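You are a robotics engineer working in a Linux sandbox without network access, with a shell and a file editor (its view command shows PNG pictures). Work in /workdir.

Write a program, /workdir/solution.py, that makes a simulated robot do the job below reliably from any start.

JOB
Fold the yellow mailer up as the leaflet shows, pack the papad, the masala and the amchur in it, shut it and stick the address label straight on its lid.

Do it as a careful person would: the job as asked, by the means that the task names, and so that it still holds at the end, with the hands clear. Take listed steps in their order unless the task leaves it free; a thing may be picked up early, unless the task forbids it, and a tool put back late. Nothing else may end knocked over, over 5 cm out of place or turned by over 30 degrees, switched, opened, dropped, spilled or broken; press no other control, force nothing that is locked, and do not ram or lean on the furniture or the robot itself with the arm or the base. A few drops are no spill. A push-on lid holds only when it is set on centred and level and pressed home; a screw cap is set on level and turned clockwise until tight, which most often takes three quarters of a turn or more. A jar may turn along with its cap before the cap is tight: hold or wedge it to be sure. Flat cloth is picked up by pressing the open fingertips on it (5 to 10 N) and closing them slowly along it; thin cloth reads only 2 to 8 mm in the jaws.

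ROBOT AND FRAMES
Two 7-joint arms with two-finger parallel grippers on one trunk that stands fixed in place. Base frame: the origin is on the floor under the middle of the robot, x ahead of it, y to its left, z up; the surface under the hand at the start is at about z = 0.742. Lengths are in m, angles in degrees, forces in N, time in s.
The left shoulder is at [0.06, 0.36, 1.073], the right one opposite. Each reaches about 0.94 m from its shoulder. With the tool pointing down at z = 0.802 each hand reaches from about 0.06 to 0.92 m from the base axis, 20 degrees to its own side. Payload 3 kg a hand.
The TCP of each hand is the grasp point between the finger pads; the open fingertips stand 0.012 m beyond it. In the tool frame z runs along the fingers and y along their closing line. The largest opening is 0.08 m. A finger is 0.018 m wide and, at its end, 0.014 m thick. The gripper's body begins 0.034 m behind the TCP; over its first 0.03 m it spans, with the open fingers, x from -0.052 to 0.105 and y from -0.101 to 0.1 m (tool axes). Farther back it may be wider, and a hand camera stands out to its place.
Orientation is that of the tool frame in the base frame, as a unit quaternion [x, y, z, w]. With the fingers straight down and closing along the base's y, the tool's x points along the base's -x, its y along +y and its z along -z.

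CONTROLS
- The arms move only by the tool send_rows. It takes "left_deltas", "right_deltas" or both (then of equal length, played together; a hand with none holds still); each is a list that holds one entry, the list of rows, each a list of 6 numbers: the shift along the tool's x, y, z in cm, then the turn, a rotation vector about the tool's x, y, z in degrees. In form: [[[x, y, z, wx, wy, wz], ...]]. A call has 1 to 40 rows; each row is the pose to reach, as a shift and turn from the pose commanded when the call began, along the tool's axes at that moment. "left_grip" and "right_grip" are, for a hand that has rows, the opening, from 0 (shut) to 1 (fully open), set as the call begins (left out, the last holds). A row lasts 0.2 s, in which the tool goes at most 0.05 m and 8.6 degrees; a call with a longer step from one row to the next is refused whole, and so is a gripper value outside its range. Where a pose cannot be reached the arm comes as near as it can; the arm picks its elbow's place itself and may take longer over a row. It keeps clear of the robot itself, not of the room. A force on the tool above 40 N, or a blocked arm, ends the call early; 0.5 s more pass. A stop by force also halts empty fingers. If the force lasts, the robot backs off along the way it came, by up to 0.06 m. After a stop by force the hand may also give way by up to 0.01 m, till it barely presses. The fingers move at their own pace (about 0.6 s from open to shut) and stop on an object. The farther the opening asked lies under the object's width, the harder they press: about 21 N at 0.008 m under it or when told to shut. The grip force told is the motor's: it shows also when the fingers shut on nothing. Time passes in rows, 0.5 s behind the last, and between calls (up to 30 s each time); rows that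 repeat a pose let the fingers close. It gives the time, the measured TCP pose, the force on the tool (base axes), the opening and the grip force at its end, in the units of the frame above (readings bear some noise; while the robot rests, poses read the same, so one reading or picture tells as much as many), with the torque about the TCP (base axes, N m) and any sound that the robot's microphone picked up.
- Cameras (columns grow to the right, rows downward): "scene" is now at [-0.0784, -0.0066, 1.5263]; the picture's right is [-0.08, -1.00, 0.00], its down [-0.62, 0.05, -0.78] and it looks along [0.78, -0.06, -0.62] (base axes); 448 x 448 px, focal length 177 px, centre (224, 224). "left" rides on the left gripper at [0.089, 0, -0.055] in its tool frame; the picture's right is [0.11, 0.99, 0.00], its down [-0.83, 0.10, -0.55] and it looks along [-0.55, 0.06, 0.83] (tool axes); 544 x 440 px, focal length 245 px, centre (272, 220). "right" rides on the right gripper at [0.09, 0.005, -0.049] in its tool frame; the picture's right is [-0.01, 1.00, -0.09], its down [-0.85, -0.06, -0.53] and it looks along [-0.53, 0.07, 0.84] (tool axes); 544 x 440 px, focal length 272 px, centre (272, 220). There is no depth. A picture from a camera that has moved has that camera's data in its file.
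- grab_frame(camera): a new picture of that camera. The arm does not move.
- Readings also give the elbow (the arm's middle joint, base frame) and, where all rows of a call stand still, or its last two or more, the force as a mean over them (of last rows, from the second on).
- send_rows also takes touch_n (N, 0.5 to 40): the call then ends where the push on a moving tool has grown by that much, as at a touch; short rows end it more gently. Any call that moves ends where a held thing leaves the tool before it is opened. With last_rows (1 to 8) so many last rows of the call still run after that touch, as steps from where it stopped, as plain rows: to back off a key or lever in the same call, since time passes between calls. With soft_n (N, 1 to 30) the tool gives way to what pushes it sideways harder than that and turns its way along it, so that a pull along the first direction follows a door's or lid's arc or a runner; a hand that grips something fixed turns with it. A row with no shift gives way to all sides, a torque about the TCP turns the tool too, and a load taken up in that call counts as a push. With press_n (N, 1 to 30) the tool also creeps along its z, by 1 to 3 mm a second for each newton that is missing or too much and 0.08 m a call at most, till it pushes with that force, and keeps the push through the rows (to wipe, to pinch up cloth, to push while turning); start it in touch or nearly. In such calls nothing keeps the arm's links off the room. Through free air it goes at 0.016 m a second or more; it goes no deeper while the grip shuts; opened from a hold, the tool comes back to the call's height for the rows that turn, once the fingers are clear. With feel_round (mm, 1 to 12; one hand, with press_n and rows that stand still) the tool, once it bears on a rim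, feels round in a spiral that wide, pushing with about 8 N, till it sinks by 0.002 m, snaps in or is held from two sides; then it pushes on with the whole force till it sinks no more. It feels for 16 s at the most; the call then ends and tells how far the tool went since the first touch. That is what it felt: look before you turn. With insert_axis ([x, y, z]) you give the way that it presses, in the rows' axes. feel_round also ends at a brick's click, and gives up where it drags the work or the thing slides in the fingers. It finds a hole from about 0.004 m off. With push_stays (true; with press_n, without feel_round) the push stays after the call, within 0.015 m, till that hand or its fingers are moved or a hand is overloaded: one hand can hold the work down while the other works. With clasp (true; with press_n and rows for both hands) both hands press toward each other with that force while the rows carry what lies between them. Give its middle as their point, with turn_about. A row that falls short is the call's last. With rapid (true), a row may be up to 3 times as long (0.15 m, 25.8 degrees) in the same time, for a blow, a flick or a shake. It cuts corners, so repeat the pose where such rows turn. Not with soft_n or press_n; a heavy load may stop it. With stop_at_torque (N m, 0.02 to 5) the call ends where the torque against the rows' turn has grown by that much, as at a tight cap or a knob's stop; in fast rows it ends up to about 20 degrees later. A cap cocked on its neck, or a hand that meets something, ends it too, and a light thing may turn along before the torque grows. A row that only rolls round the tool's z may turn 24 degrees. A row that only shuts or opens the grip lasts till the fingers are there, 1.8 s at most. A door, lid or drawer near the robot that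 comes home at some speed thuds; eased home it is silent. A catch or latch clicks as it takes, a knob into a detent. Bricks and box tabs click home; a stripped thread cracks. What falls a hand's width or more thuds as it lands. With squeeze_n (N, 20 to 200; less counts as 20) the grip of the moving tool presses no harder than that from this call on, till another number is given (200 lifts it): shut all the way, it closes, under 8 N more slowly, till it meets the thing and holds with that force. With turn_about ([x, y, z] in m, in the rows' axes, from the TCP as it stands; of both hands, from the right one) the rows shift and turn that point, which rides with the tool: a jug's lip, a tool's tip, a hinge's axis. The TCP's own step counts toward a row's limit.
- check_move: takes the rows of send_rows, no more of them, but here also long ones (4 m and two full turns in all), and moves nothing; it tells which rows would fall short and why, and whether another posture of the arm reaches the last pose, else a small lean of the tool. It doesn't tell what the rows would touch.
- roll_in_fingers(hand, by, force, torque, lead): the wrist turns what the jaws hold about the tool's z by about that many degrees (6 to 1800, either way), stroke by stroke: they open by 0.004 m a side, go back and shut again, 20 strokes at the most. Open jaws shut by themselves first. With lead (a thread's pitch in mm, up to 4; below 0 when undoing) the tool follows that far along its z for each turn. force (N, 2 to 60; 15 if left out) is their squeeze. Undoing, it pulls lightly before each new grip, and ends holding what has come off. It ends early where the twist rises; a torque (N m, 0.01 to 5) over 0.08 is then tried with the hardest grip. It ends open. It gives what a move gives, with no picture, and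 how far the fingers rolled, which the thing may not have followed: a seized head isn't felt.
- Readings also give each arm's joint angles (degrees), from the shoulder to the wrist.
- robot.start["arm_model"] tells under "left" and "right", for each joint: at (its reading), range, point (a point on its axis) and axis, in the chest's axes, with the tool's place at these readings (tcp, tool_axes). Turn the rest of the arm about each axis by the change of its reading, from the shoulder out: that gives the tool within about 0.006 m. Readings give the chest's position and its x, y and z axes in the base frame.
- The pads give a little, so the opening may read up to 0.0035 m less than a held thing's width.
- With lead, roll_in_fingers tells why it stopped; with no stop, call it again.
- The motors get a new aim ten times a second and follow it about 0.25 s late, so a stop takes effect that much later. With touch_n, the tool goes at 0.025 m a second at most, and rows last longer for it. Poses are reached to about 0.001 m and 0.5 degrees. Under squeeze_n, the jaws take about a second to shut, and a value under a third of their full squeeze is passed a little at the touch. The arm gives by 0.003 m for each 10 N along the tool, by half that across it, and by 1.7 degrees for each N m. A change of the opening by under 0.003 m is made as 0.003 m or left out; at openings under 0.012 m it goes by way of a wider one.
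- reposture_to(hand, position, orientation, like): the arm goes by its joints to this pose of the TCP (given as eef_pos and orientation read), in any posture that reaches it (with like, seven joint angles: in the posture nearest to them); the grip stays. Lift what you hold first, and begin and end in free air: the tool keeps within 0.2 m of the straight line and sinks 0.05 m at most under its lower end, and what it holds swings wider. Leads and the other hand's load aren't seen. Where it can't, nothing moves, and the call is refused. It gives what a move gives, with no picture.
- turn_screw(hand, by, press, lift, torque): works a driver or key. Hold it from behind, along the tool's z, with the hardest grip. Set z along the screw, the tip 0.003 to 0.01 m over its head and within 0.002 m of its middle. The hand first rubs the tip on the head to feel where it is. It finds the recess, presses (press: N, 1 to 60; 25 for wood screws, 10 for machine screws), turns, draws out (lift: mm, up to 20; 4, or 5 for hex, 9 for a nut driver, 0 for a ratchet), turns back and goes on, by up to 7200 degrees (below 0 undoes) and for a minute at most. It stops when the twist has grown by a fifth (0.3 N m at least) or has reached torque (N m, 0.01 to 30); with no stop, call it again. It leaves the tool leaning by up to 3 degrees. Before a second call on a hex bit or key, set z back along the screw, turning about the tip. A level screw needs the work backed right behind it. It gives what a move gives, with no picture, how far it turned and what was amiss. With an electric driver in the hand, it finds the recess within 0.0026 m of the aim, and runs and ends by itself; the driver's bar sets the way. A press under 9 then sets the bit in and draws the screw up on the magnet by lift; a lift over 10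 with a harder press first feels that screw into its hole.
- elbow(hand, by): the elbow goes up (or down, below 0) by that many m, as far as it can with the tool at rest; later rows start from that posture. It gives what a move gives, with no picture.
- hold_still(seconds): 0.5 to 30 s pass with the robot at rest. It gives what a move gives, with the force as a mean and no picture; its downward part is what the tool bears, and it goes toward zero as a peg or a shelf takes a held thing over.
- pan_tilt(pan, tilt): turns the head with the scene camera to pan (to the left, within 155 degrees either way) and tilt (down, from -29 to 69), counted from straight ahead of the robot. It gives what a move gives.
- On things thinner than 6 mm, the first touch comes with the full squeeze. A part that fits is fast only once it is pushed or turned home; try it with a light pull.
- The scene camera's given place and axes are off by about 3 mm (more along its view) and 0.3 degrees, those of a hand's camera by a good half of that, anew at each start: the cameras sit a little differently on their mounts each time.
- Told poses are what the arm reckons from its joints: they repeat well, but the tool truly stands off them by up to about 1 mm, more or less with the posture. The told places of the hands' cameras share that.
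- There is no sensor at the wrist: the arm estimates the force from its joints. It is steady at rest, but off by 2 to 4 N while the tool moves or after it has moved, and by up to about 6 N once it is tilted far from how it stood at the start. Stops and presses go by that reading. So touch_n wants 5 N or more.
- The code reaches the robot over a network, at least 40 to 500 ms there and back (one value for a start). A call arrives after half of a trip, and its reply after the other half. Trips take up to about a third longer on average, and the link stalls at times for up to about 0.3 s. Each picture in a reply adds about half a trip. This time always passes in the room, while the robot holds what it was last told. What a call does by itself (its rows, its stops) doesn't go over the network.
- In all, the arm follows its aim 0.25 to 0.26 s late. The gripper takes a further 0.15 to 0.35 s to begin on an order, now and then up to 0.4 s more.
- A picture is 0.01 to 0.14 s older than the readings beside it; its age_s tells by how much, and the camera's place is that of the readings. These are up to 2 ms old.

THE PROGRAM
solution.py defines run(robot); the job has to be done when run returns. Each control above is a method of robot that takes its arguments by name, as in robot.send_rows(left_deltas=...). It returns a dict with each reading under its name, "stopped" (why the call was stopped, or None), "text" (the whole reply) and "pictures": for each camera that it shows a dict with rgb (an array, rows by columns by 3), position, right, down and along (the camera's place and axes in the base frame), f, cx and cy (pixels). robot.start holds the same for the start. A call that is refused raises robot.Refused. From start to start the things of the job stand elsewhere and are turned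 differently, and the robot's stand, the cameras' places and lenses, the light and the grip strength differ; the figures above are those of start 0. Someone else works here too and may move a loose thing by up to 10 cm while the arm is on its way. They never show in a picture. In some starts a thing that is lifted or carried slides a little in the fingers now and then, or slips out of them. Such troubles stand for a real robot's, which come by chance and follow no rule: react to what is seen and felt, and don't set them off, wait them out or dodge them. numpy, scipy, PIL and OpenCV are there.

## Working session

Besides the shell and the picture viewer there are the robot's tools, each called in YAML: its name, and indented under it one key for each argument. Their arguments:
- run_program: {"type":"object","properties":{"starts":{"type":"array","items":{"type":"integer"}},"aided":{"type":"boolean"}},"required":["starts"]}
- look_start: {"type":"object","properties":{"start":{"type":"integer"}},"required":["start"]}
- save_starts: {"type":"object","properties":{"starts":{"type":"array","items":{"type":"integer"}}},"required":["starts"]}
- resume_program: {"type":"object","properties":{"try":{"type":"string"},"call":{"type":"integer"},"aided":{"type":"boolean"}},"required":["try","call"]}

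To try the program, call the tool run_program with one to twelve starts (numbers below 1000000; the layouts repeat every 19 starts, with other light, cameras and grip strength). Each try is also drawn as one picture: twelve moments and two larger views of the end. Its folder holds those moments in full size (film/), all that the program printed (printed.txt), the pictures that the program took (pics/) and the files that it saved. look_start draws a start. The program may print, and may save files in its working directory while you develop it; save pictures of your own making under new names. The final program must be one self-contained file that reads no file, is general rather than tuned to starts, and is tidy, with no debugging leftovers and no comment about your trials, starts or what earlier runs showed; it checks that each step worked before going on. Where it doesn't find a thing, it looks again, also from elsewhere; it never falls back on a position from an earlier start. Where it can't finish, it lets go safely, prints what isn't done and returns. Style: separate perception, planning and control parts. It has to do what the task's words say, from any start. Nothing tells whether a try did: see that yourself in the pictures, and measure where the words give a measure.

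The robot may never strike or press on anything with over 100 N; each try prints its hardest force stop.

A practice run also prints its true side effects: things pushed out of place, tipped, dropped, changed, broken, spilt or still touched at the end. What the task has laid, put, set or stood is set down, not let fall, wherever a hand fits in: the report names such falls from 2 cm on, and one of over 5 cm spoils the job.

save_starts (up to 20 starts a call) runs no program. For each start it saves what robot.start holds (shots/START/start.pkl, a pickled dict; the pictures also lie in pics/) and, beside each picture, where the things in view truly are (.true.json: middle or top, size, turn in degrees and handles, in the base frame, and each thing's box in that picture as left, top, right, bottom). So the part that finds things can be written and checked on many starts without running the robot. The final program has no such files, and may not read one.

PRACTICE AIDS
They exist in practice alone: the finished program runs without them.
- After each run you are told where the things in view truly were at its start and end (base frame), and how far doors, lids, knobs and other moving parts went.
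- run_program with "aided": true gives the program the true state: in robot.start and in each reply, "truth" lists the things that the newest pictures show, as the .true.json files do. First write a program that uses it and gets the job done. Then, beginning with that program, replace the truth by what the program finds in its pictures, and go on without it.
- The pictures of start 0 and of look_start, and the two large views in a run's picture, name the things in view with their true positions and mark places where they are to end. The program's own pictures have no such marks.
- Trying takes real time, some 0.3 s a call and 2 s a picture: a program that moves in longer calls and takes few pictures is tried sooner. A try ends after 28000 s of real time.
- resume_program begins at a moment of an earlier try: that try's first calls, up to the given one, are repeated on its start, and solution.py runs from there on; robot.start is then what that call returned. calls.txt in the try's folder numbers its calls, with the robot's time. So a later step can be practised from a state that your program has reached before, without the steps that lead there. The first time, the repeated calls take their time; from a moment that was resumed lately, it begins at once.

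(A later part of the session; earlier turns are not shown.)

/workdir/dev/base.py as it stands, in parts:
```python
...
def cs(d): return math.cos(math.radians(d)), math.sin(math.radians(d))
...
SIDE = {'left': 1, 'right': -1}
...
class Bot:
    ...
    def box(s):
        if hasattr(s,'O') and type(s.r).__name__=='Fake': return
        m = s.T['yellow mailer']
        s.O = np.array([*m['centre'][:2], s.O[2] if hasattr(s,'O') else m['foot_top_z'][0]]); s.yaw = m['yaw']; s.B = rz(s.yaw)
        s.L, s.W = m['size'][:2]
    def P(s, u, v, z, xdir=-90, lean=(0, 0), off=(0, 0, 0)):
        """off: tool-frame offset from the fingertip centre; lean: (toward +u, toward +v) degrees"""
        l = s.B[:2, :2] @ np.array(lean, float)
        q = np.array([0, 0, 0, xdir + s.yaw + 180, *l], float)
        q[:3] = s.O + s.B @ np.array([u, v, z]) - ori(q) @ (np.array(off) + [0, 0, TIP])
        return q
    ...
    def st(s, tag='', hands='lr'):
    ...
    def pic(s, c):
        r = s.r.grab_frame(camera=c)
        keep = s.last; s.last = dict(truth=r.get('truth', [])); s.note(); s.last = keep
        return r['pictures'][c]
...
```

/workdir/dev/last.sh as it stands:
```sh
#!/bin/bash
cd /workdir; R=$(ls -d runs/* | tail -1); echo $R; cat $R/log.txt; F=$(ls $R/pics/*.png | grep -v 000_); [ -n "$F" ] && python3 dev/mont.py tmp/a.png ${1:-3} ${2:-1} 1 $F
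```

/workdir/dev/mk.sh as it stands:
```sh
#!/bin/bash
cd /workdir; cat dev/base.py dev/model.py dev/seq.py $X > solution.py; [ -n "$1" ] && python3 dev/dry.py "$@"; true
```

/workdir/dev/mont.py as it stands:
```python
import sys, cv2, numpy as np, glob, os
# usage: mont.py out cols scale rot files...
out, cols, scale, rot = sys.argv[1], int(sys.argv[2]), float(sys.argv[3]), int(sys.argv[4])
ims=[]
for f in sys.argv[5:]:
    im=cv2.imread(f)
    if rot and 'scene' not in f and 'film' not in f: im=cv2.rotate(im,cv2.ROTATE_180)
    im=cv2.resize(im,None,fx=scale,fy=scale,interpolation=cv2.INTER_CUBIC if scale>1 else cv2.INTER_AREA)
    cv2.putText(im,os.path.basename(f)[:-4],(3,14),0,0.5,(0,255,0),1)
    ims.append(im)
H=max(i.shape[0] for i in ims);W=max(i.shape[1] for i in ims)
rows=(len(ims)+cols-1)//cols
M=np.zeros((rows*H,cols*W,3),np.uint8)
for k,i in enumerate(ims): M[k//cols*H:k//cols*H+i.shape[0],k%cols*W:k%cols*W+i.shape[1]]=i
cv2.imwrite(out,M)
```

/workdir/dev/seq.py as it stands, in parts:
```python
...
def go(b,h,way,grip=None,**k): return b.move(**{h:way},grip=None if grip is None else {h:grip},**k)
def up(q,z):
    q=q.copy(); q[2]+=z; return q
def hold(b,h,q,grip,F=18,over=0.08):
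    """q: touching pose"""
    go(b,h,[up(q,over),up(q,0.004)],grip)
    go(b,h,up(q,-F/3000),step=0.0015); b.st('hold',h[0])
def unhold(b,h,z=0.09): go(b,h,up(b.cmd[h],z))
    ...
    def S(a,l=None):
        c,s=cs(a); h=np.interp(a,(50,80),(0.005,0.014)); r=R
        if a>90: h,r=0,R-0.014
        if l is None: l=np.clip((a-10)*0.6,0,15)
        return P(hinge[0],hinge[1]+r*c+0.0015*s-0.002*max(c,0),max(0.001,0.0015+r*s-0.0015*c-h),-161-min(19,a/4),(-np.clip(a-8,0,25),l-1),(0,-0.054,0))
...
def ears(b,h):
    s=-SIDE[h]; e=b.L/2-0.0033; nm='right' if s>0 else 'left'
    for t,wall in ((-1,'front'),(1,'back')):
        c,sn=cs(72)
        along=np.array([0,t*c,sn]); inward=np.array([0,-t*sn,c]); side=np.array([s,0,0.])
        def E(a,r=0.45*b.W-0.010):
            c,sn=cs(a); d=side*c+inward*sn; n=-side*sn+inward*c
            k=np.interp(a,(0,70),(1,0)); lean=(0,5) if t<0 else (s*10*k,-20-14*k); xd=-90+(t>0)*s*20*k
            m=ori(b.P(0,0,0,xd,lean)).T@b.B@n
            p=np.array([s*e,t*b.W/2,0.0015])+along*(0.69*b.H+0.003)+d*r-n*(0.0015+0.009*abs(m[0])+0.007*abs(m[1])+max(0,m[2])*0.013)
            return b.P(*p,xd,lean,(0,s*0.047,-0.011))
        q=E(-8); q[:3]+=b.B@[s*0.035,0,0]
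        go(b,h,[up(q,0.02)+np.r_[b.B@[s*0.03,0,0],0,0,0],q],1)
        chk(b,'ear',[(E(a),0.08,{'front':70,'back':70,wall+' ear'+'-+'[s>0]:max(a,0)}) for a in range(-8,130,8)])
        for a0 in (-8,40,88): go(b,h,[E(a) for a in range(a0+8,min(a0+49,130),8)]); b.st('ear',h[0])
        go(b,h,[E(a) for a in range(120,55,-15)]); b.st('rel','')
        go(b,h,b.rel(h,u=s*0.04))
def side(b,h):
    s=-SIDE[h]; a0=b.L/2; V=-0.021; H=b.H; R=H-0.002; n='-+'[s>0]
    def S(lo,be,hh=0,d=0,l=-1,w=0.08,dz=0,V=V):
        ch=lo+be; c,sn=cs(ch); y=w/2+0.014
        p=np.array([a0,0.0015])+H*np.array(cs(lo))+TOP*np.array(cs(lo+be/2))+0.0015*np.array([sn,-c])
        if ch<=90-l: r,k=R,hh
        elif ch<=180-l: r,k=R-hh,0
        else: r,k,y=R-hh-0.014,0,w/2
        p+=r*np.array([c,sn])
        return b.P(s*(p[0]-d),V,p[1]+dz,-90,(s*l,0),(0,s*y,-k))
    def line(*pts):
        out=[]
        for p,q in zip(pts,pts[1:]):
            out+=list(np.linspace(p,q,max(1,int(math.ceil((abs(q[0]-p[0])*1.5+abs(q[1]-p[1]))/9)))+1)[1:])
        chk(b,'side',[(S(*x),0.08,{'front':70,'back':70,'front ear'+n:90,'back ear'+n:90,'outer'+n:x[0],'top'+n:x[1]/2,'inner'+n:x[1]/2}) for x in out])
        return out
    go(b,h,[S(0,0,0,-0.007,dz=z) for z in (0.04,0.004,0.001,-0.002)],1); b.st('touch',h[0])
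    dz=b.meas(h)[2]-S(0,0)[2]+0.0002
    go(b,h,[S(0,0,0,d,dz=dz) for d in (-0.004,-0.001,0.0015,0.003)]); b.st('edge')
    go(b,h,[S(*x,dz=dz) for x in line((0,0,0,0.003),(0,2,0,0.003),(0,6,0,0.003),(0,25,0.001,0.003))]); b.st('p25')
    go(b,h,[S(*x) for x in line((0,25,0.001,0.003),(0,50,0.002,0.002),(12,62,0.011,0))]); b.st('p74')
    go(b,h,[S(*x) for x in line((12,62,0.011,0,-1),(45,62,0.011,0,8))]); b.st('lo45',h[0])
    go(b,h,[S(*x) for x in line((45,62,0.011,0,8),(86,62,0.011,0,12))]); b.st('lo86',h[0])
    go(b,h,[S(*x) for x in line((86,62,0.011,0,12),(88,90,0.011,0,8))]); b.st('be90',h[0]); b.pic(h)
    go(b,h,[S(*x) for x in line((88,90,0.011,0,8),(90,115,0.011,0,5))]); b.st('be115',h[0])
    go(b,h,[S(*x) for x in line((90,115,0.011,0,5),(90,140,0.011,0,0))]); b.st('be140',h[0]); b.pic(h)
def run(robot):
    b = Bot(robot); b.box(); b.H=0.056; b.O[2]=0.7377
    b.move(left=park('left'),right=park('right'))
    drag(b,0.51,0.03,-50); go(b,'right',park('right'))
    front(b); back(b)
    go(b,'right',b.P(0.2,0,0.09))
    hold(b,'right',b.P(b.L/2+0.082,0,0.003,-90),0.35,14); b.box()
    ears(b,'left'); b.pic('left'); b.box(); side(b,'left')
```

```bash
cd /workdir && python3 - <<'E'
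s=open('/workdir/dev/seq.py').read()
s=s.replace("for a0 in (-8,40,88): go(b,h,[E(a) for a in range(a0+8,min(a0+49,130),8)]); b.st('ear',h[0])","go(b,h,[E(a) for a in range(-10,145,14)]); b.st('ear',h[0])").replace("range(120,55,-15)","range(130,55,-18)").replace("q=E(-8);","q=E(-10);")
s=s.replace("def side(b,h):","""def hold_side(b,h,F=18):
    s=-SIDE[h]; hold(b,h,b.P(s*(b.L/2+0.048),0,0.002,-90-s*90,(s*30,0),(-0.009,0,0)),0.85,F,0.05)
def upright(b,h):
    s=-SIDE[h]; Q=lambda z,u=0.001: b.P(s*(b.L/2+u),0,z,-90-s*90,(s*58,0),(-0.009,0,0))
    go(b,h,[up(b.cmd[h],0.04),Q(0.065,0.04),Q(0.06),Q(0.047)],0.047/0.08); b.st('on ears')
    go(b,h,Q(0.043),0.03/0.08,hold=1); b.st('on ears')
    go(b,h,Q(0.039),0.0125/0.08,hold=1); b.st('on ears')
def side(b,h,first=True):""")
a=s.index("    go(b,h,[S(*x) for x in line((45,62,0.011,0,8)"); z=s.index("def run(")
s=s[:a]+'''    go(b,h,[S(*x) for x in line((45,62,0.011,0,8),(86,62,0.011,0,8),(92,70,0.011,0,8))]); b.st('lo92',h[0])
    if first: upright(b,'left' if h=='right' else 'right'); b.pic('right')
    go(b,h,[S(*x) for x in line((92,70,0.011,0,8),(94,90,0.011,0,8))]); b.st('be90',h[0])
    go(b,h,[S(*x) for x in line((94,90,0.011,0,8),(92,115,0.011,0,5))]); b.st('be115',h[0])
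    go(b,h,[S(*x) for x in line((92,115,0.011,0,5),(90,140,0.011,0,0))]); b.st('be140',h[0]); b.pic(h)
    go(b,h,[S(*x) for x in line((90,140,0.011,0,0),(90,160,0.011,0,0))]); b.st('be160',h[0])
'''+s[z:]
open('/workdir/dev/seq.py','w').write(s)
E
cat > dev/x.py <<'E'
def run(robot):
    b = Bot(robot); b.box(); b.H=0.056; b.O[2]=0.7377; P=b.P
    go(b,'left',P(-0.2,0,0.1))
    hold(b,'left',b.P(-b.L/2-0.036,0,0.003,-90,(0,0)),1,14,0.04)
    unhold(b,'right',0.04); b.box()
    ears(b,'right'); go(b,'right',P(0.21,0,0.07)); go(b,'right',P(0.2,0,0.07,-180,(30,0))); hold_side(b,'right')
    unhold(b,'left',0.04); go(b,'left',P(-0.21,0,0.05)); b.box()
    ears(b,'left'); b.box(); side(b,'left')
E
X=dev/x.py dev/mk.sh 3 runs/026_start3 20 | grep -v '^side'
```

```text
ear 18 f+/front ear+ -1@7
ear 18 f+/back ear+ -1@8
call 19 ears+12: 178 ('body', 'cam') row 8/9 left j4
ear 18 f-/front ear- -1@7
call 23 ears+12: 171 ('body', 'cam') row 0/13 left j6 left unreachable
ear 18 f-/back ear- -1@8
call 24 ears+14: 77 ('body', 'cam') row 14/15 left j6 left unreachable
call 27 side+16: 175 ('body', 'cam') row 0/12 left j4
time 92 calls 39
```

resume_program:
  try: "runs/026_start3"
  call: 43
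  aided: true

```text
start 3: the program ran to its end; ended at 227 s after 41 calls; force stops 1, the hardest at 42 N; side effects: none; picture: runs/028_start3/film.png
truly, at the start (base frame, m): yellow mailer middle [0.543, 0.049, 0.739], turned -89.0 degrees; papad middle [0.458, 0.416, 0.747], turned 4.0 degrees; yellow mailer inside top [0.547, 0.049, 0.74], turned -89.0 degrees; masala middle [0.639, 0.458, 0.747], turned 0.0 degrees; amchur middle [0.612, 0.359, 0.747], turned 178.0 degrees; address label middle [0.703, -0.347, 0.813], turned -51.0 degrees; yellow mailer right inner wall middle [0.546, -0.129, 0.739], turned to -0.0 degrees (shut 90.0, open 0.0); yellow mailer right wall top middle [0.546, -0.098, 0.739], turned to -0.0 degrees (shut 90.0, open 0.0); yellow mailer right outer wall middle [0.545, -0.067, 0.739], turned to -0.0 degrees (shut 90.0, open 0.0); yellow mailer right back ear middle [0.624, -0.058, 0.739], turned to 0.0 degrees (shut 90.0, open 0.0); yellow mailer right front ear middle [0.466, -0.06, 0.739], turned to -0.0 degrees (shut 90.0, open 0.0); yellow mailer right lid wing middle [0.705, -0.046, 0.739], turned to 0.0 degrees (shut 90.0, open 0.0); yellow mailer back wall middle [0.624, 0.05, 0.739], turned to -0.0 degrees (shut 90.0, open 0.0); yellow mailer front wall middle [0.463, 0.048, 0.739], turned to 0.0 degrees (shut 90.0, open 0.0); yellow mailer lid middle [0.703, 0.052, 0.739], turned to -0.0 degrees (shut 90.0, open 0.0); label feeder middle [0.738, -0.319, 0.775], turned -51.0 degrees
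truly, at the end (base frame, m): yellow mailer middle [0.513, 0.07, 0.739], turned -58.0 degrees; papad middle [0.458, 0.416, 0.747], turned 4.0 degrees; yellow mailer inside top [0.516, 0.073, 0.74], turned -58.0 degrees; address label middle [0.703, -0.347, 0.813], turned -51.0 degrees; yellow mailer left front ear middle [0.425, 0.123, 0.773], turned to 75.1 degrees (shut 90.0, open 0.0); yellow mailer left outer wall middle [0.451, 0.169, 0.739], turned to 0.3 degrees (shut 90.0, open 0.0); yellow mailer right outer wall middle [0.575, -0.028, 0.739], turned to 0.0 degrees (shut 90.0, open 0.0); yellow mailer right front ear middle [0.524, -0.041, 0.77], turned to 48.6 degrees (shut 90.0, open 0.0); yellow mailer left wall top middle [0.434, 0.195, 0.741], turned to 21.4 degrees (shut 90.0, open 0.0); yellow mailer left back ear middle [0.5, 0.176, 0.771], turned to 61.5 degrees (shut 90.0, open 0.0); yellow mailer right back ear middle [0.625, 0.013, 0.763], turned to -1.3 degrees (shut 90.0, open 0.0); yellow mailer left inner wall middle [0.42, 0.218, 0.754], turned to 4.8 degrees (shut 90.0, open 0.0); yellow mailer right inner wall middle [0.608, -0.08, 0.739], turned to 0.1 degrees (shut 90.0, open 0.0); yellow mailer right lid wing middle [0.644, 0.038, 0.838], turned to -0.0 degrees (shut 90.0, open 0.0); yellow mailer front wall middle [0.457, 0.035, 0.763], turned to 61.1 degrees (shut 90.0, open 0.0); yellow mailer back wall middle [0.567, 0.105, 0.765], turned to 66.4 degrees (shut 90.0, open 0.0)
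truly, parts that move: yellow mailer right inner wall turns from 90 (shut) to 0 (open) degrees: -0 at the start, -0 to 1.1 on the way, 0.1 at the end; yellow mailer right wall top turns from 90 (shut) to 0 (open) degrees: -0 at the start, -0.1 to 0.7 on the way, -0.1 at the end; yellow mailer right outer wall turns from 90 (shut) to 0 (open) degrees: -0 at the start, -0 to 0.4 on the way, 0 at the end; yellow mailer right back ear turns from 90 (shut) to 0 (open) degrees: 0 at the start, -1.4 to 0 on the way, -1.3 at the end; yellow mailer right front ear turns from 90 (shut) to 0 (open) degrees: -0 at the start, -1.2 to 63.7 on the way, 48.6 at the end; yellow mailer right lid wing turns from 90 (shut) to 0 (open) degrees: 0 at the start, 0 to 0 on the way, -0 at the end; yellow mailer back wall turns from 90 (shut) to 0 (open) degrees: -0 at the start, -0 to 69.1 on the way, 66.4 at the end; yellow mailer front wall turns from 90 (shut) to 0 (open) degrees: 0 at the start, 0 to 74.8 on the way, 61.1 at the end
```

```bash
cd /workdir; dev/last.sh 3 1
```

```text
runs/028_start3
[3] hold l:-125.0,0.3,2.8 F-2.8,-2.2,13.7 w80 M1,1,1 y0 t0 | b? f?
STOP in row 14 (left hand): the force on the tool passed its limit at 42 N (the readings are from after the stop); the commanded pose is now the me
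[6] ear r:127.3,-30.0,39.8 F0.6,0.6,2.3 w80 M-30,12,1 y1 t0 | b? f=75 rfe=64
[7] rel M-34,14,1 y2 t0 | b? f=70 rfe=49
[10] ear r:114.8,34.8,42.0 F1.0,-0.9,2.9 w80 M-34,13,1 y2 t0 | b? f? rfe=49
[11] rel M-34,13,1 y2 t0 | b? f=70 rfe?
[16] hold r:131.1,1.1,5.9 F-2.3,-5.0,14.7 w68 M-35,15,1 y2 t0 | b? f? rfe=49
[20] ear l:-111.7,-32.9,41.4 F-0.3,-0.4,1.0 w80 M1,5,1 y-2 t0 | b? f? lfe=146 rfe=49
[21] rel M1,5,1 y-2 t0 | b? f? lfe=75 rfe=49
[24] ear l:-112.3,35.2,42.0 F-1.8,-2.8,1.1 w80 M6,7,2 y-2 t0 | b? f? lbe=122 lfe=75 rfe=49
[25] rel M5,7,1 y-2 t0 | b? f? lbe=62 lfe? rfe=49
[27] touch l:-266.2,-20.9,0.1 F-0.1,-2.1,2.4 w80 M0,0,1 y0 t0 | b? f=61 lbe? lfe? rfe=49
[28] edge l:-257.7,-20.3,0.5 F-4.8,-0.9,3.8 w79 r:163.6,-19.9,5.7 F4.1,-0.4,11.6 w68 M-1,-1,1 y0 t0 | b? f? lbe? lfe=75 rfe=49
[29] p25 l:-253.9,-20.7,23.0 F-7.1,-2.2,0.7 w79 r:163.8,-19.8,5.7 F4.6,-0.5,11.6 w68 M-1,-1,1 y0 t0 | b? f? lbe? lfe=75 li=8 lo=3 lt=8 rfe=49
[30] p74 l:-218.8,-20.5,59.1 F-1.9,0.1,1.1 w80 r:163.9,-19.8,5.6 F4.4,0.2,11.4 w68 M0,0,1 y0 t0 | b? f? lbe=62 lfe=75 li=20 lt=51 rfe=49
[31] lo45 l:-171.6,-21.1,81.1 F-0.8,-1.4,-0.8 w80 M0,0,1 y0 t0 | b? f? lbe=62 lfe=75 li=5 lt=21 rfe=49
[32] lo92 l:-95.7,-20.6,70.1 F-0.2,-0.1,2.2 w80 M0,0,1 y0 t0 | b? f? lbe=62 lfe=75 li=5 lt=21 rfe=49
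[33] on ears l:-95.5,-20.4,70.2 F-0.8,-0.5,0.9 w80 r:85.9,0.1,54.4 F-0.4,-0.9,3.0 w47 M-3,-1,1 y0 t0 | b? f? lbe=62 lfe=75 li? lt=21 rfe=49
[34] on ears l:-95.6,-20.5,70.2 F-0.8,-0.5,0.8 w80 r:86.0,-0.3,50.3 F0.2,-1.7,2.3 w30 M-3,-1,1 y0 t0 | b? f? lbe=62 lfe=75 li? lt=21 rfe=49
[35] on ears l:-95.6,-20.5,70.2 F-0.8,-0.4,0.8 w80 r:86.6,0.4,46.0 F1.2,-2.4,2.2 w12 M-3,-1,1 y0 t0 | b? f? lbe=62 lfe=75 li? lt=21 rfe=49
[37] be90 l:-90.1,-20.3,55.4 F-0.7,-0.6,1.3 w80 M-3,-1,1 y0 t0 | b? f? lbe=62 lfe=75 li=5 lt=21 rfe=49
[38] be115 l:-94.1,-20.6,45.5 F0.3,0.4,0.8 w80 M-3,-1,1 y0 t0 | b? f? lbe=62 lfe=75 li=5 lt=21 rfe=49
[39] be140 l:-102.7,-21.2,38.4 F1.3,1.9,0.1 w80 M-3,-1,1 y0 t0 | b? f? lbe=62 lfe=75 li=5 lt=21 rfe=49
[41] be160 l:-110.4,-20.6,32.3 F1.3,-0.2,-0.1 w80 M-3,-1,1 y0 t0 | b? f? lbe=62 lfe=75 li=5 lt=21 rfe=49
```

View /workdir/tmp/a.png

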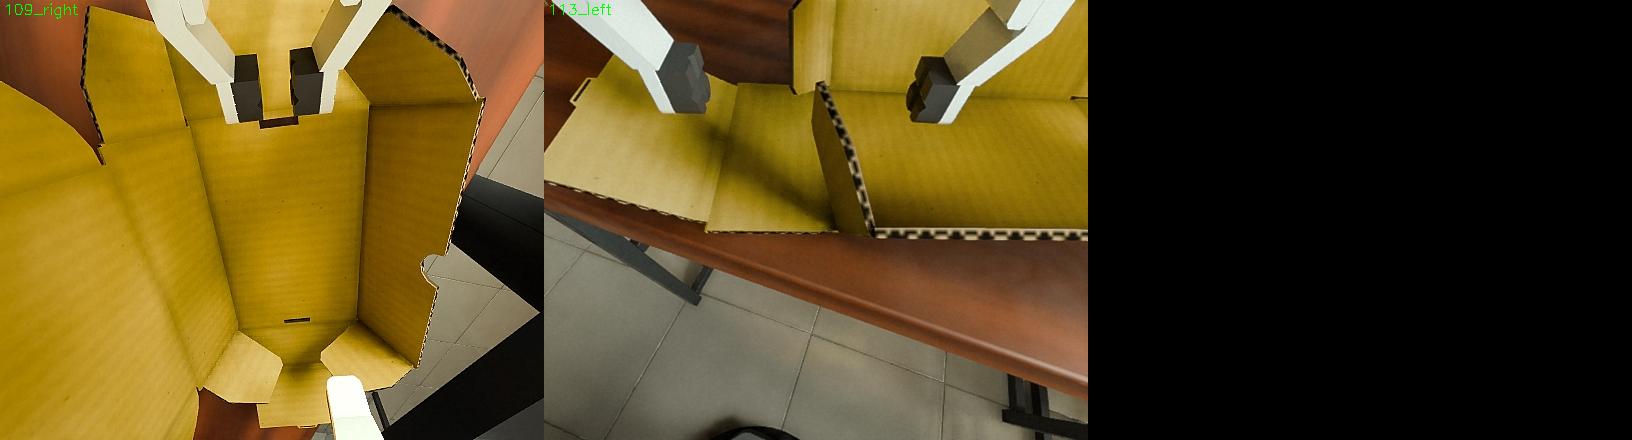

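```bash
cd /workdir && python3 - <<'E'
s=open('/workdir/dev/seq.py').read()
s=s.replace("c,sn=cs(72)\n","c,sn=cs(69); a0=-28 if t<0 else -16\n").replace("for a in range(-10,145,14)]); b.st('ear'","for a in np.linspace(a0,134,13)]); b.st('ear'").replace("q=E(-10);","q=E(a0);").replace("range(130,55,-18)","range(118,55,-18)")
s=s.replace("cs(lo+be/2)","cs(lo+min(90,be*0.7))")
a=s.index("    go(b,h,[S(*x,dz=dz) for x in line("); z=s.index("def run(")
s=s[:a]+'''    k=0.016
    go(b,h,[S(*x,dz=dz) for x in line((0,0,0,0.003),(0,2,0,0.003),(0,6,0,0.003),(0,25,0.001,0.003),(0,50,0.003,0.002),(0,80,k,0))]); b.st('p80')
    go(b,h,[S(*x) for x in line((0,80,k,0,-1),(45,75,k,0,8))]); b.st('lo45',h[0])
    go(b,h,[S(*x) for x in line((45,75,k,0,8),(88,70,k,0,8))]); b.st('lo88',h[0])
    if first: upright(b,'left' if h=='right' else 'right'); b.pic('right')
    go(b,h,[S(*x) for x in line((88,70,k,0,8),(90,90,k,0,8))]); b.st('be90',h[0])
    go(b,h,[S(*x) for x in line((90,90,k,0,8),(90,115,0.012,0,5))]); b.st('be115',h[0])
    go(b,h,[S(*x) for x in line((90,115,0.012,0,5),(90,140,0.011,0,0))]); b.st('be140',h[0]); b.pic(h)
    go(b,h,[S(*x) for x in line((90,140,0.011,0,0),(90,160,0.011,0,0))]); b.st('be160',h[0])
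'''+s[z:]
open('/workdir/dev/seq.py','w').write(s)
s=open('/workdir/dev/base.py').read()
s=s.replace("s.yaw = m['yaw']; s.B","s.yaw = m['yaw']\n        s.B")
open('/workdir/dev/base.py','w').write(s)
E
X=dev/x.py dev/mk.sh 3 runs/026_start3 20 | grep -v '^ear'
```

```text
call 19 ears+12: 174 ('body', 'cam') row 9/10 left j4
call 23 ears+12: 168 ('body', 'cam') row 0/13 left unreachable left j6
call 24 ears+14: 84 ('body', 'cam') row 14/15 left unreachable left j6
call 27 side+16: 172 ('body', 'cam') row 0/12 left j4
side 12 f-/inner- -1@8; f+/table 4@0; f-/table 2@0
side 9 f-/inner- -1@7
side 8 f-/inner- -1@0
side 3 f-/inner- -1@1
side 3 f-/inner- -1@0
side 3 f-/inner- -1@1
side 3 f-/inner- -1@0
time 90 calls 38
```

resume_program:
  try: "runs/026_start3"
  call: 43
  aided: true

```text
start 3: the program ran to its end; ended at 226 s after 40 calls; force stops 0; side effects: none; picture: runs/029_start3/film.png
truly, at the start (base frame, m): yellow mailer middle [0.543, 0.049, 0.739], turned -89.0 degrees; papad middle [0.458, 0.416, 0.747], turned 4.0 degrees; yellow mailer inside top [0.547, 0.049, 0.74], turned -89.0 degrees; masala middle [0.639, 0.458, 0.747], turned 0.0 degrees; amchur middle [0.612, 0.359, 0.747], turned 178.0 degrees; address label middle [0.703, -0.347, 0.813], turned -51.0 degrees; yellow mailer right inner wall middle [0.546, -0.129, 0.739], turned to -0.0 degrees (shut 90.0, open 0.0); yellow mailer right wall top middle [0.546, -0.098, 0.739], turned to -0.0 degrees (shut 90.0, open 0.0); yellow mailer right outer wall middle [0.545, -0.067, 0.739], turned to -0.0 degrees (shut 90.0, open 0.0); yellow mailer right back ear middle [0.624, -0.058, 0.739], turned to 0.0 degrees (shut 90.0, open 0.0); yellow mailer right front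 ear middle [0.466, -0.06, 0.739], turned to -0.0 degrees (shut 90.0, open 0.0); yellow mailer right lid wing middle [0.705, -0.046, 0.739], turned to 0.0 degrees (shut 90.0, open 0.0); yellow mailer back wall middle [0.624, 0.05, 0.739], turned to -0.0 degrees (shut 90.0, open 0.0); yellow mailer front wall middle [0.463, 0.048, 0.739], turned to 0.0 degrees (shut 90.0, open 0.0); yellow mailer lid middle [0.703, 0.052, 0.739], turned to -0.0 degrees (shut 90.0, open 0.0); label feeder middle [0.738, -0.319, 0.775], turned -51.0 degrees
truly, at the end (base frame, m): yellow mailer middle [0.508, 0.045, 0.739], turned -57.0 degrees; yellow mailer inside top [0.511, 0.047, 0.74], turned -57.0 degrees; address label middle [0.703, -0.347, 0.813], turned -51.0 degrees; yellow mailer left front ear middle [0.422, 0.101, 0.771], turned to 68.2 degrees (shut 90.0, open 0.0); yellow mailer left outer wall middle [0.445, 0.143, 0.74], turned to 3.0 degrees (shut 90.0, open 0.0); yellow mailer right outer wall middle [0.57, -0.054, 0.739], turned to 0.8 degrees (shut 90.0, open 0.0); yellow mailer right front ear middle [0.523, -0.063, 0.77], turned to 52.3 degrees (shut 90.0, open 0.0); yellow mailer right back ear middle [0.604, -0.014, 0.77], turned to 46.7 degrees (shut 90.0, open 0.0); yellow mailer left wall top middle [0.428, 0.169, 0.743], turned to 5.9 degrees (shut 90.0, open 0.0); yellow mailer left inner wall middle [0.419, 0.184, 0.766], turned to 48.5 degrees (shut 90.0, open 0.0); yellow mailer left back ear middle [0.495, 0.152, 0.771], turned to 58.0 degrees (shut 90.0, open 0.0); yellow mailer right inner wall middle [0.603, -0.105, 0.741], turned to 0.9 degrees (shut 90.0, open 0.0); yellow mailer right lid wing middle [0.644, 0.016, 0.836], turned to -0.1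 degrees (shut 90.0, open 0.0); yellow mailer front wall middle [0.455, 0.011, 0.765], turned to 70.0 degrees (shut 90.0, open 0.0); yellow mailer back wall middle [0.563, 0.08, 0.764], turned to 63.1 degrees (shut 90.0, open 0.0); yellow mailer left lid wing middle [0.539, 0.18, 0.836], turned to 1.4 degrees (shut 90.0, open 0.0)
truly, parts that move: yellow mailer right inner wall turns from 90 (shut) to 0 (open) degrees: -0 at the start, -0 to 0.9 on the way, 0.9 at the end; yellow mailer right wall top turns from 90 (shut) to 0 (open) degrees: -0 at the start, -0.5 to 0.5 on the way, 0 at the end; yellow mailer right outer wall turns from 90 (shut) to 0 (open) degrees: -0 at the start, -0.6 to 7 on the way, 0.8 at the end; yellow mailer right back ear turns from 90 (shut) to 0 (open) degrees: 0 at the start, -1.4 to 105.7 on the way, 46.7 at the end; yellow mailer right front ear turns from 90 (shut) to 0 (open) degrees: -0 at the start, -1.2 to 126.5 on the way, 52.3 at the end; yellow mailer right lid wing turns from 90 (shut) to 0 (open) degrees: 0 at the start, -0.1 to 0 on the way, -0.1 at the end; yellow mailer back wall turns from 90 (shut) to 0 (open) degrees: -0 at the start, -0 to 69.1 on the way, 63.1 at the end; yellow mailer front wall turns from 90 (shut) to 0 (open) degrees: 0 at the start, 0 to 70 on the way, 70 at the end
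```

```bash
cd /workdir; dev/last.sh 3 1 | sed 's/ [a-z]*?//g'
```

```text
runs/029_start3
[3] hold l:-125.0,0.3,2.8 F-2.8,-2.2,13.7 w80 M1,1,1 y0 t0 |
[6] ear r:116.9,-33.6,38.0 F3.2,-0.6,2.2 w80 M-12,3,1 y0 t0 | rfe=126
[7] rel M-12,3,1 y0 t0 | rfe=66
[10] ear r:118.4,35.0,39.0 F2.7,-0.6,2.4 w80 M-14,3,1 y1 t0 | rbe=106 rfe=66
[11] rel M-14,3,1 y1 t0 | rbe=53
[16] hold r:129.2,-0.2,6.2 F-1.2,-9.7,29.0 w68 M-14,3,1 y1 t0 | rbe=53 rfe=66
[20] ear l:-117.5,-33.0,42.6 F-0.5,-0.4,0.4 w80 M1,1,1 y0 t0 | lfe=135 rbe=53 rfe=66
[21] rel M1,1,1 y0 t0 | lfe=68 rbe=53 rfe=66
[24] ear l:-119.1,35.1,43.4 F-4.1,-1.0,0.4 w80 M5,4,3 y-1 t1 | lbe=116 lfe=68 rbe=53 rfe=66
[25] rel M5,4,1 y-1 t0 | lbe=59 rbe=53 rfe=66
[27] touch l:-266.2,-21.7,0.1 F-0.9,-2.7,4.5 w80 M0,0,1 y0 t0 | f=65 rbe=53 rfe=66
[28] edge l:-257.3,-21.3,0.2 F-4.0,-0.5,2.4 w79 r:142.9,-4.6,6.3 F6.2,-4.7,23.6 w69 M0,0,1 y0 t0 | f=65 rbe=53 rfe=66
[29] p80 l:-213.8,-21.0,43.8 F-2.4,-1.0,1.7 w80 r:142.9,-4.6,6.3 F6.1,-4.5,23.5 w69 M0,0,1 y0 t0 | lbe=58 lfe=68 li=62 lt=19 rbe=53 rfe=66
[30] lo45 l:-163.5,-21.3,73.5 F-1.3,-0.0,0.2 w80 M1,0,14 y0 t8 | lbe=58 lfe=68 li=97 lo=16 lt=20 rbe=53 rfe=66 ro=7
[31] lo88 l:-104.9,-21.3,69.0 F0.1,0.2,0.8 w80 M0,0,1 y0 t0 | lbe=58 lfe=68 li=49 lo=3 lt=6 rbe=53 rfe=66
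[32] on ears l:-104.8,-21.0,68.9 F-0.6,-0.6,0.1 w80 r:84.8,0.3,50.3 F0.5,-1.8,7.1 w46 M-4,-2,1 y1 t0 | lbe=58 lfe=68 li=49 lo=3 lt=6 rbe=51 rfe=54
[33] on ears l:-104.8,-21.0,69.0 F-0.6,-0.6,0.2 w80 r:85.1,0.1,45.8 F1.0,-0.1,5.3 w30 M-6,-3,2 y1 t1 | lbe=58 lfe=68 li=49 lo=3 lt=6 rbe=47 rfe=52
[34] on ears l:-104.8,-21.0,69.0 F-0.5,-0.6,0.1 w80 r:84.7,-0.7,41.1 F2.2,0.4,2.3 w12 M-6,-3,1 y1 t0 | lbe=58 lfe=68 li=48 lo=3 lt=6 rbe=47 rfe=52
[36] be90 l:-98.9,-20.7,55.1 F-0.4,0.3,1.6 w80 M-6,-3,1 y1 t0 | lbe=58 lfe=68 li=48 lo=3 lt=6 rbe=47 rfe=52
[37] be115 l:-96.4,-20.4,44.0 F-1.1,0.2,0.5 w80 M-6,-3,1 y1 t0 | f=70 lbe=58 lfe=68 li=48 lo=3 lt=6 rbe=47 rfe=52
[38] be140 l:-102.9,-20.6,35.3 F0.3,-0.2,-0.1 w80 M-6,-3,1 y1 t0 | lbe=58 lfe=68 li=48 lo=3 lt=6 rbe=47 rfe=52
[40] be160 l:-110.8,-20.9,29.8 F1.2,1.4,0.9 w80 M-6,-3,1 y1 t0 | lbe=58 lfe=68 li=48 lo=3 lt=6 rbe=47 rfe=52
```

View /workdir/tmp/a.png

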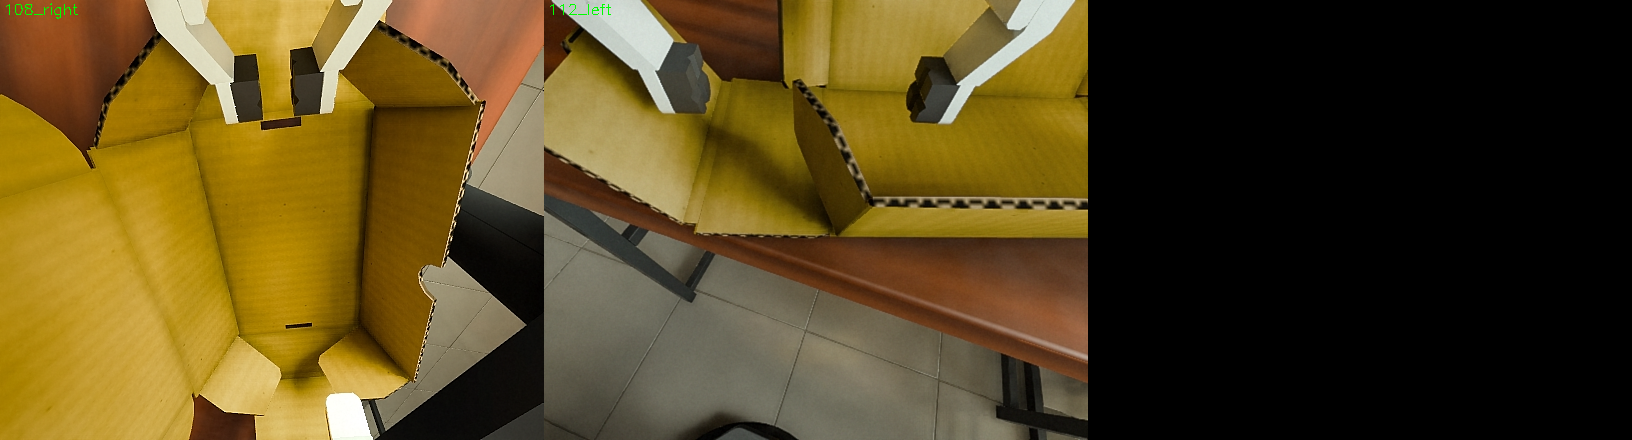

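```bash
cd /workdir && cat > dev/raw.py <<'E'
import sys,json,numpy as np
rs=[json.loads(l) for l in open(sys.argv[1]+'/raw.jsonl')]
for i in range(int(sys.argv[2]),int(sys.argv[3])+1):
    r=rs[i]; m=[t for t in r.get('truth',[]) if t['name']=='yellow mailer']
    print(i,m and (m[0]['centre'],m[0]['yaw']),*[(r.get(h+'_eef_pos'),r.get(h+'_force')) for h in ('left','right')],[v for k,v in r.items() if 'hardest' in k])
E
python3 dev/raw.py runs/028_start3 3 7; python3 dev/raw.py runs/029_start3 3 7;python3 dev/raw.py runs/027_start3 3 6; python3 -c "
import json
r=[json.loads(l) for l in open('/workdir/runs/028_start3/raw.jsonl')][6]; print(r['stopped']); print([k for k in r])"
```

```text
3 ([0.513, 0.031, 0.739], -58.0) ([0.446, 0.1372, 0.7532], [-3.3, 1.2, 13.7]) ([0.6042, -0.1142, 0.7526], [-1.9, -2.7, 12.2]) []
4 ([0.513, 0.031, 0.739], -58.0) ([0.446, 0.1372, 0.7532], [-3.3, 1.0, 13.8]) ([0.6029, -0.1145, 0.7877], [0.5, -0.4, 1.4]) []
5 ([0.513, 0.031, 0.739], -58.0) ([0.4461, 0.1372, 0.7532], [-3.8, 0.8, 14.3]) ([0.5494, -0.1843, 0.7698], [0.4, -2.3, 2.4]) []
6 ([0.507, 0.063, 0.739], -57.0) ([0.4461, 0.1408, 0.7535], [-0.3, 0.5, 4.9]) ([0.5559, -0.0924, 0.7902], [0.8, -0.2, 2.3]) []
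7 ([0.507, 0.067, 0.739], -56.0) ([0.4462, 0.1408, 0.7536], [-0.4, -1.3, 1.8]) ([0.5649, -0.1304, 0.788], [-0.9, 0.5, 2.1]) []
3 ([0.513, 0.031, 0.739], -58.0) ([0.446, 0.1372, 0.7532], [-3.3, 1.2, 13.7]) ([0.6042, -0.1142, 0.7526], [-1.9, -2.7, 12.2]) []
4 ([0.513, 0.031, 0.739], -58.0) ([0.446, 0.1372, 0.7532], [-3.3, 1.0, 13.8]) ([0.6029, -0.1145, 0.7877], [0.5, -0.4, 1.4]) []
5 ([0.513, 0.031, 0.739], -58.0) ([0.4461, 0.1372, 0.7532], [-3.6, 0.8, 14.0]) ([0.536, -0.1841, 0.7645], [0.6, -2.5, 2.7]) []
6 ([0.509, 0.043, 0.739], -58.0) ([0.4471, 0.1379, 0.7531], [-2.1, 5.2, 15.5]) ([0.5474, -0.0853, 0.7884], [1.2, -3.0, 2.2]) []
7 ([0.509, 0.043, 0.739], -58.0) ([0.4471, 0.1379, 0.753], [-1.7, 4.5, 14.5]) ([0.5622, -0.1256, 0.7849], [-0.2, 0.7, 2.1]) []
3 ([0.513, 0.031, 0.739], -58.0) ([0.5814, 0.2894, 0.8506], [2.7, 0.8, 0.4]) ([0.5775, -0.0747, 0.7523], [-8.4, -6.6, 28.1]) []
4 ([0.513, 0.031, 0.739], -58.0) ([0.396, 0.2182, 0.87], [0.1, -0.3, 0.4]) ([0.5778, -0.0745, 0.7523], [-7.1, -5.9, 27.6]) []
5 ([0.513, 0.031, 0.739], -58.0) ([0.3364, 0.1602, 0.7743], [0.1, -0.2, -1.5]) ([0.5778, -0.0745, 0.7523], [-8.4, -6.1, 28.8]) []
6 ([0.517, 0.024, 0.739], -55.0) ([0.3794, 0.1475, 0.7844], [-0.4, -0.7, 0.6]) ([0.5811, -0.0754, 0.7524], [0.9, -7.4, 25.4]) []
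stopped in row 14 (left hand): the force on the tool passed its limit at 42 N (the readings are from after the stop); the commanded pose is now the measured one
['stopped', 'time', 'left_eef_pos', 'left_orientation', 'left_force', 'left_ft_torque', 'left_gripper_width', 'left_finger_force', 'left_joint angles', 'left_elbow', 'right_eef_pos', 'right_orientation', 'right_force', 'right_ft_torque', 'right_gripper_width', 'right_finger_force', 'right_joint angles', 'right_elbow', "right joints allow a turn about the tool's z of", 'chest position', 'chest axes', 'head pan, tilt', 'stops so far', 'stopped in row 14 (left hand)', 'truth']
```

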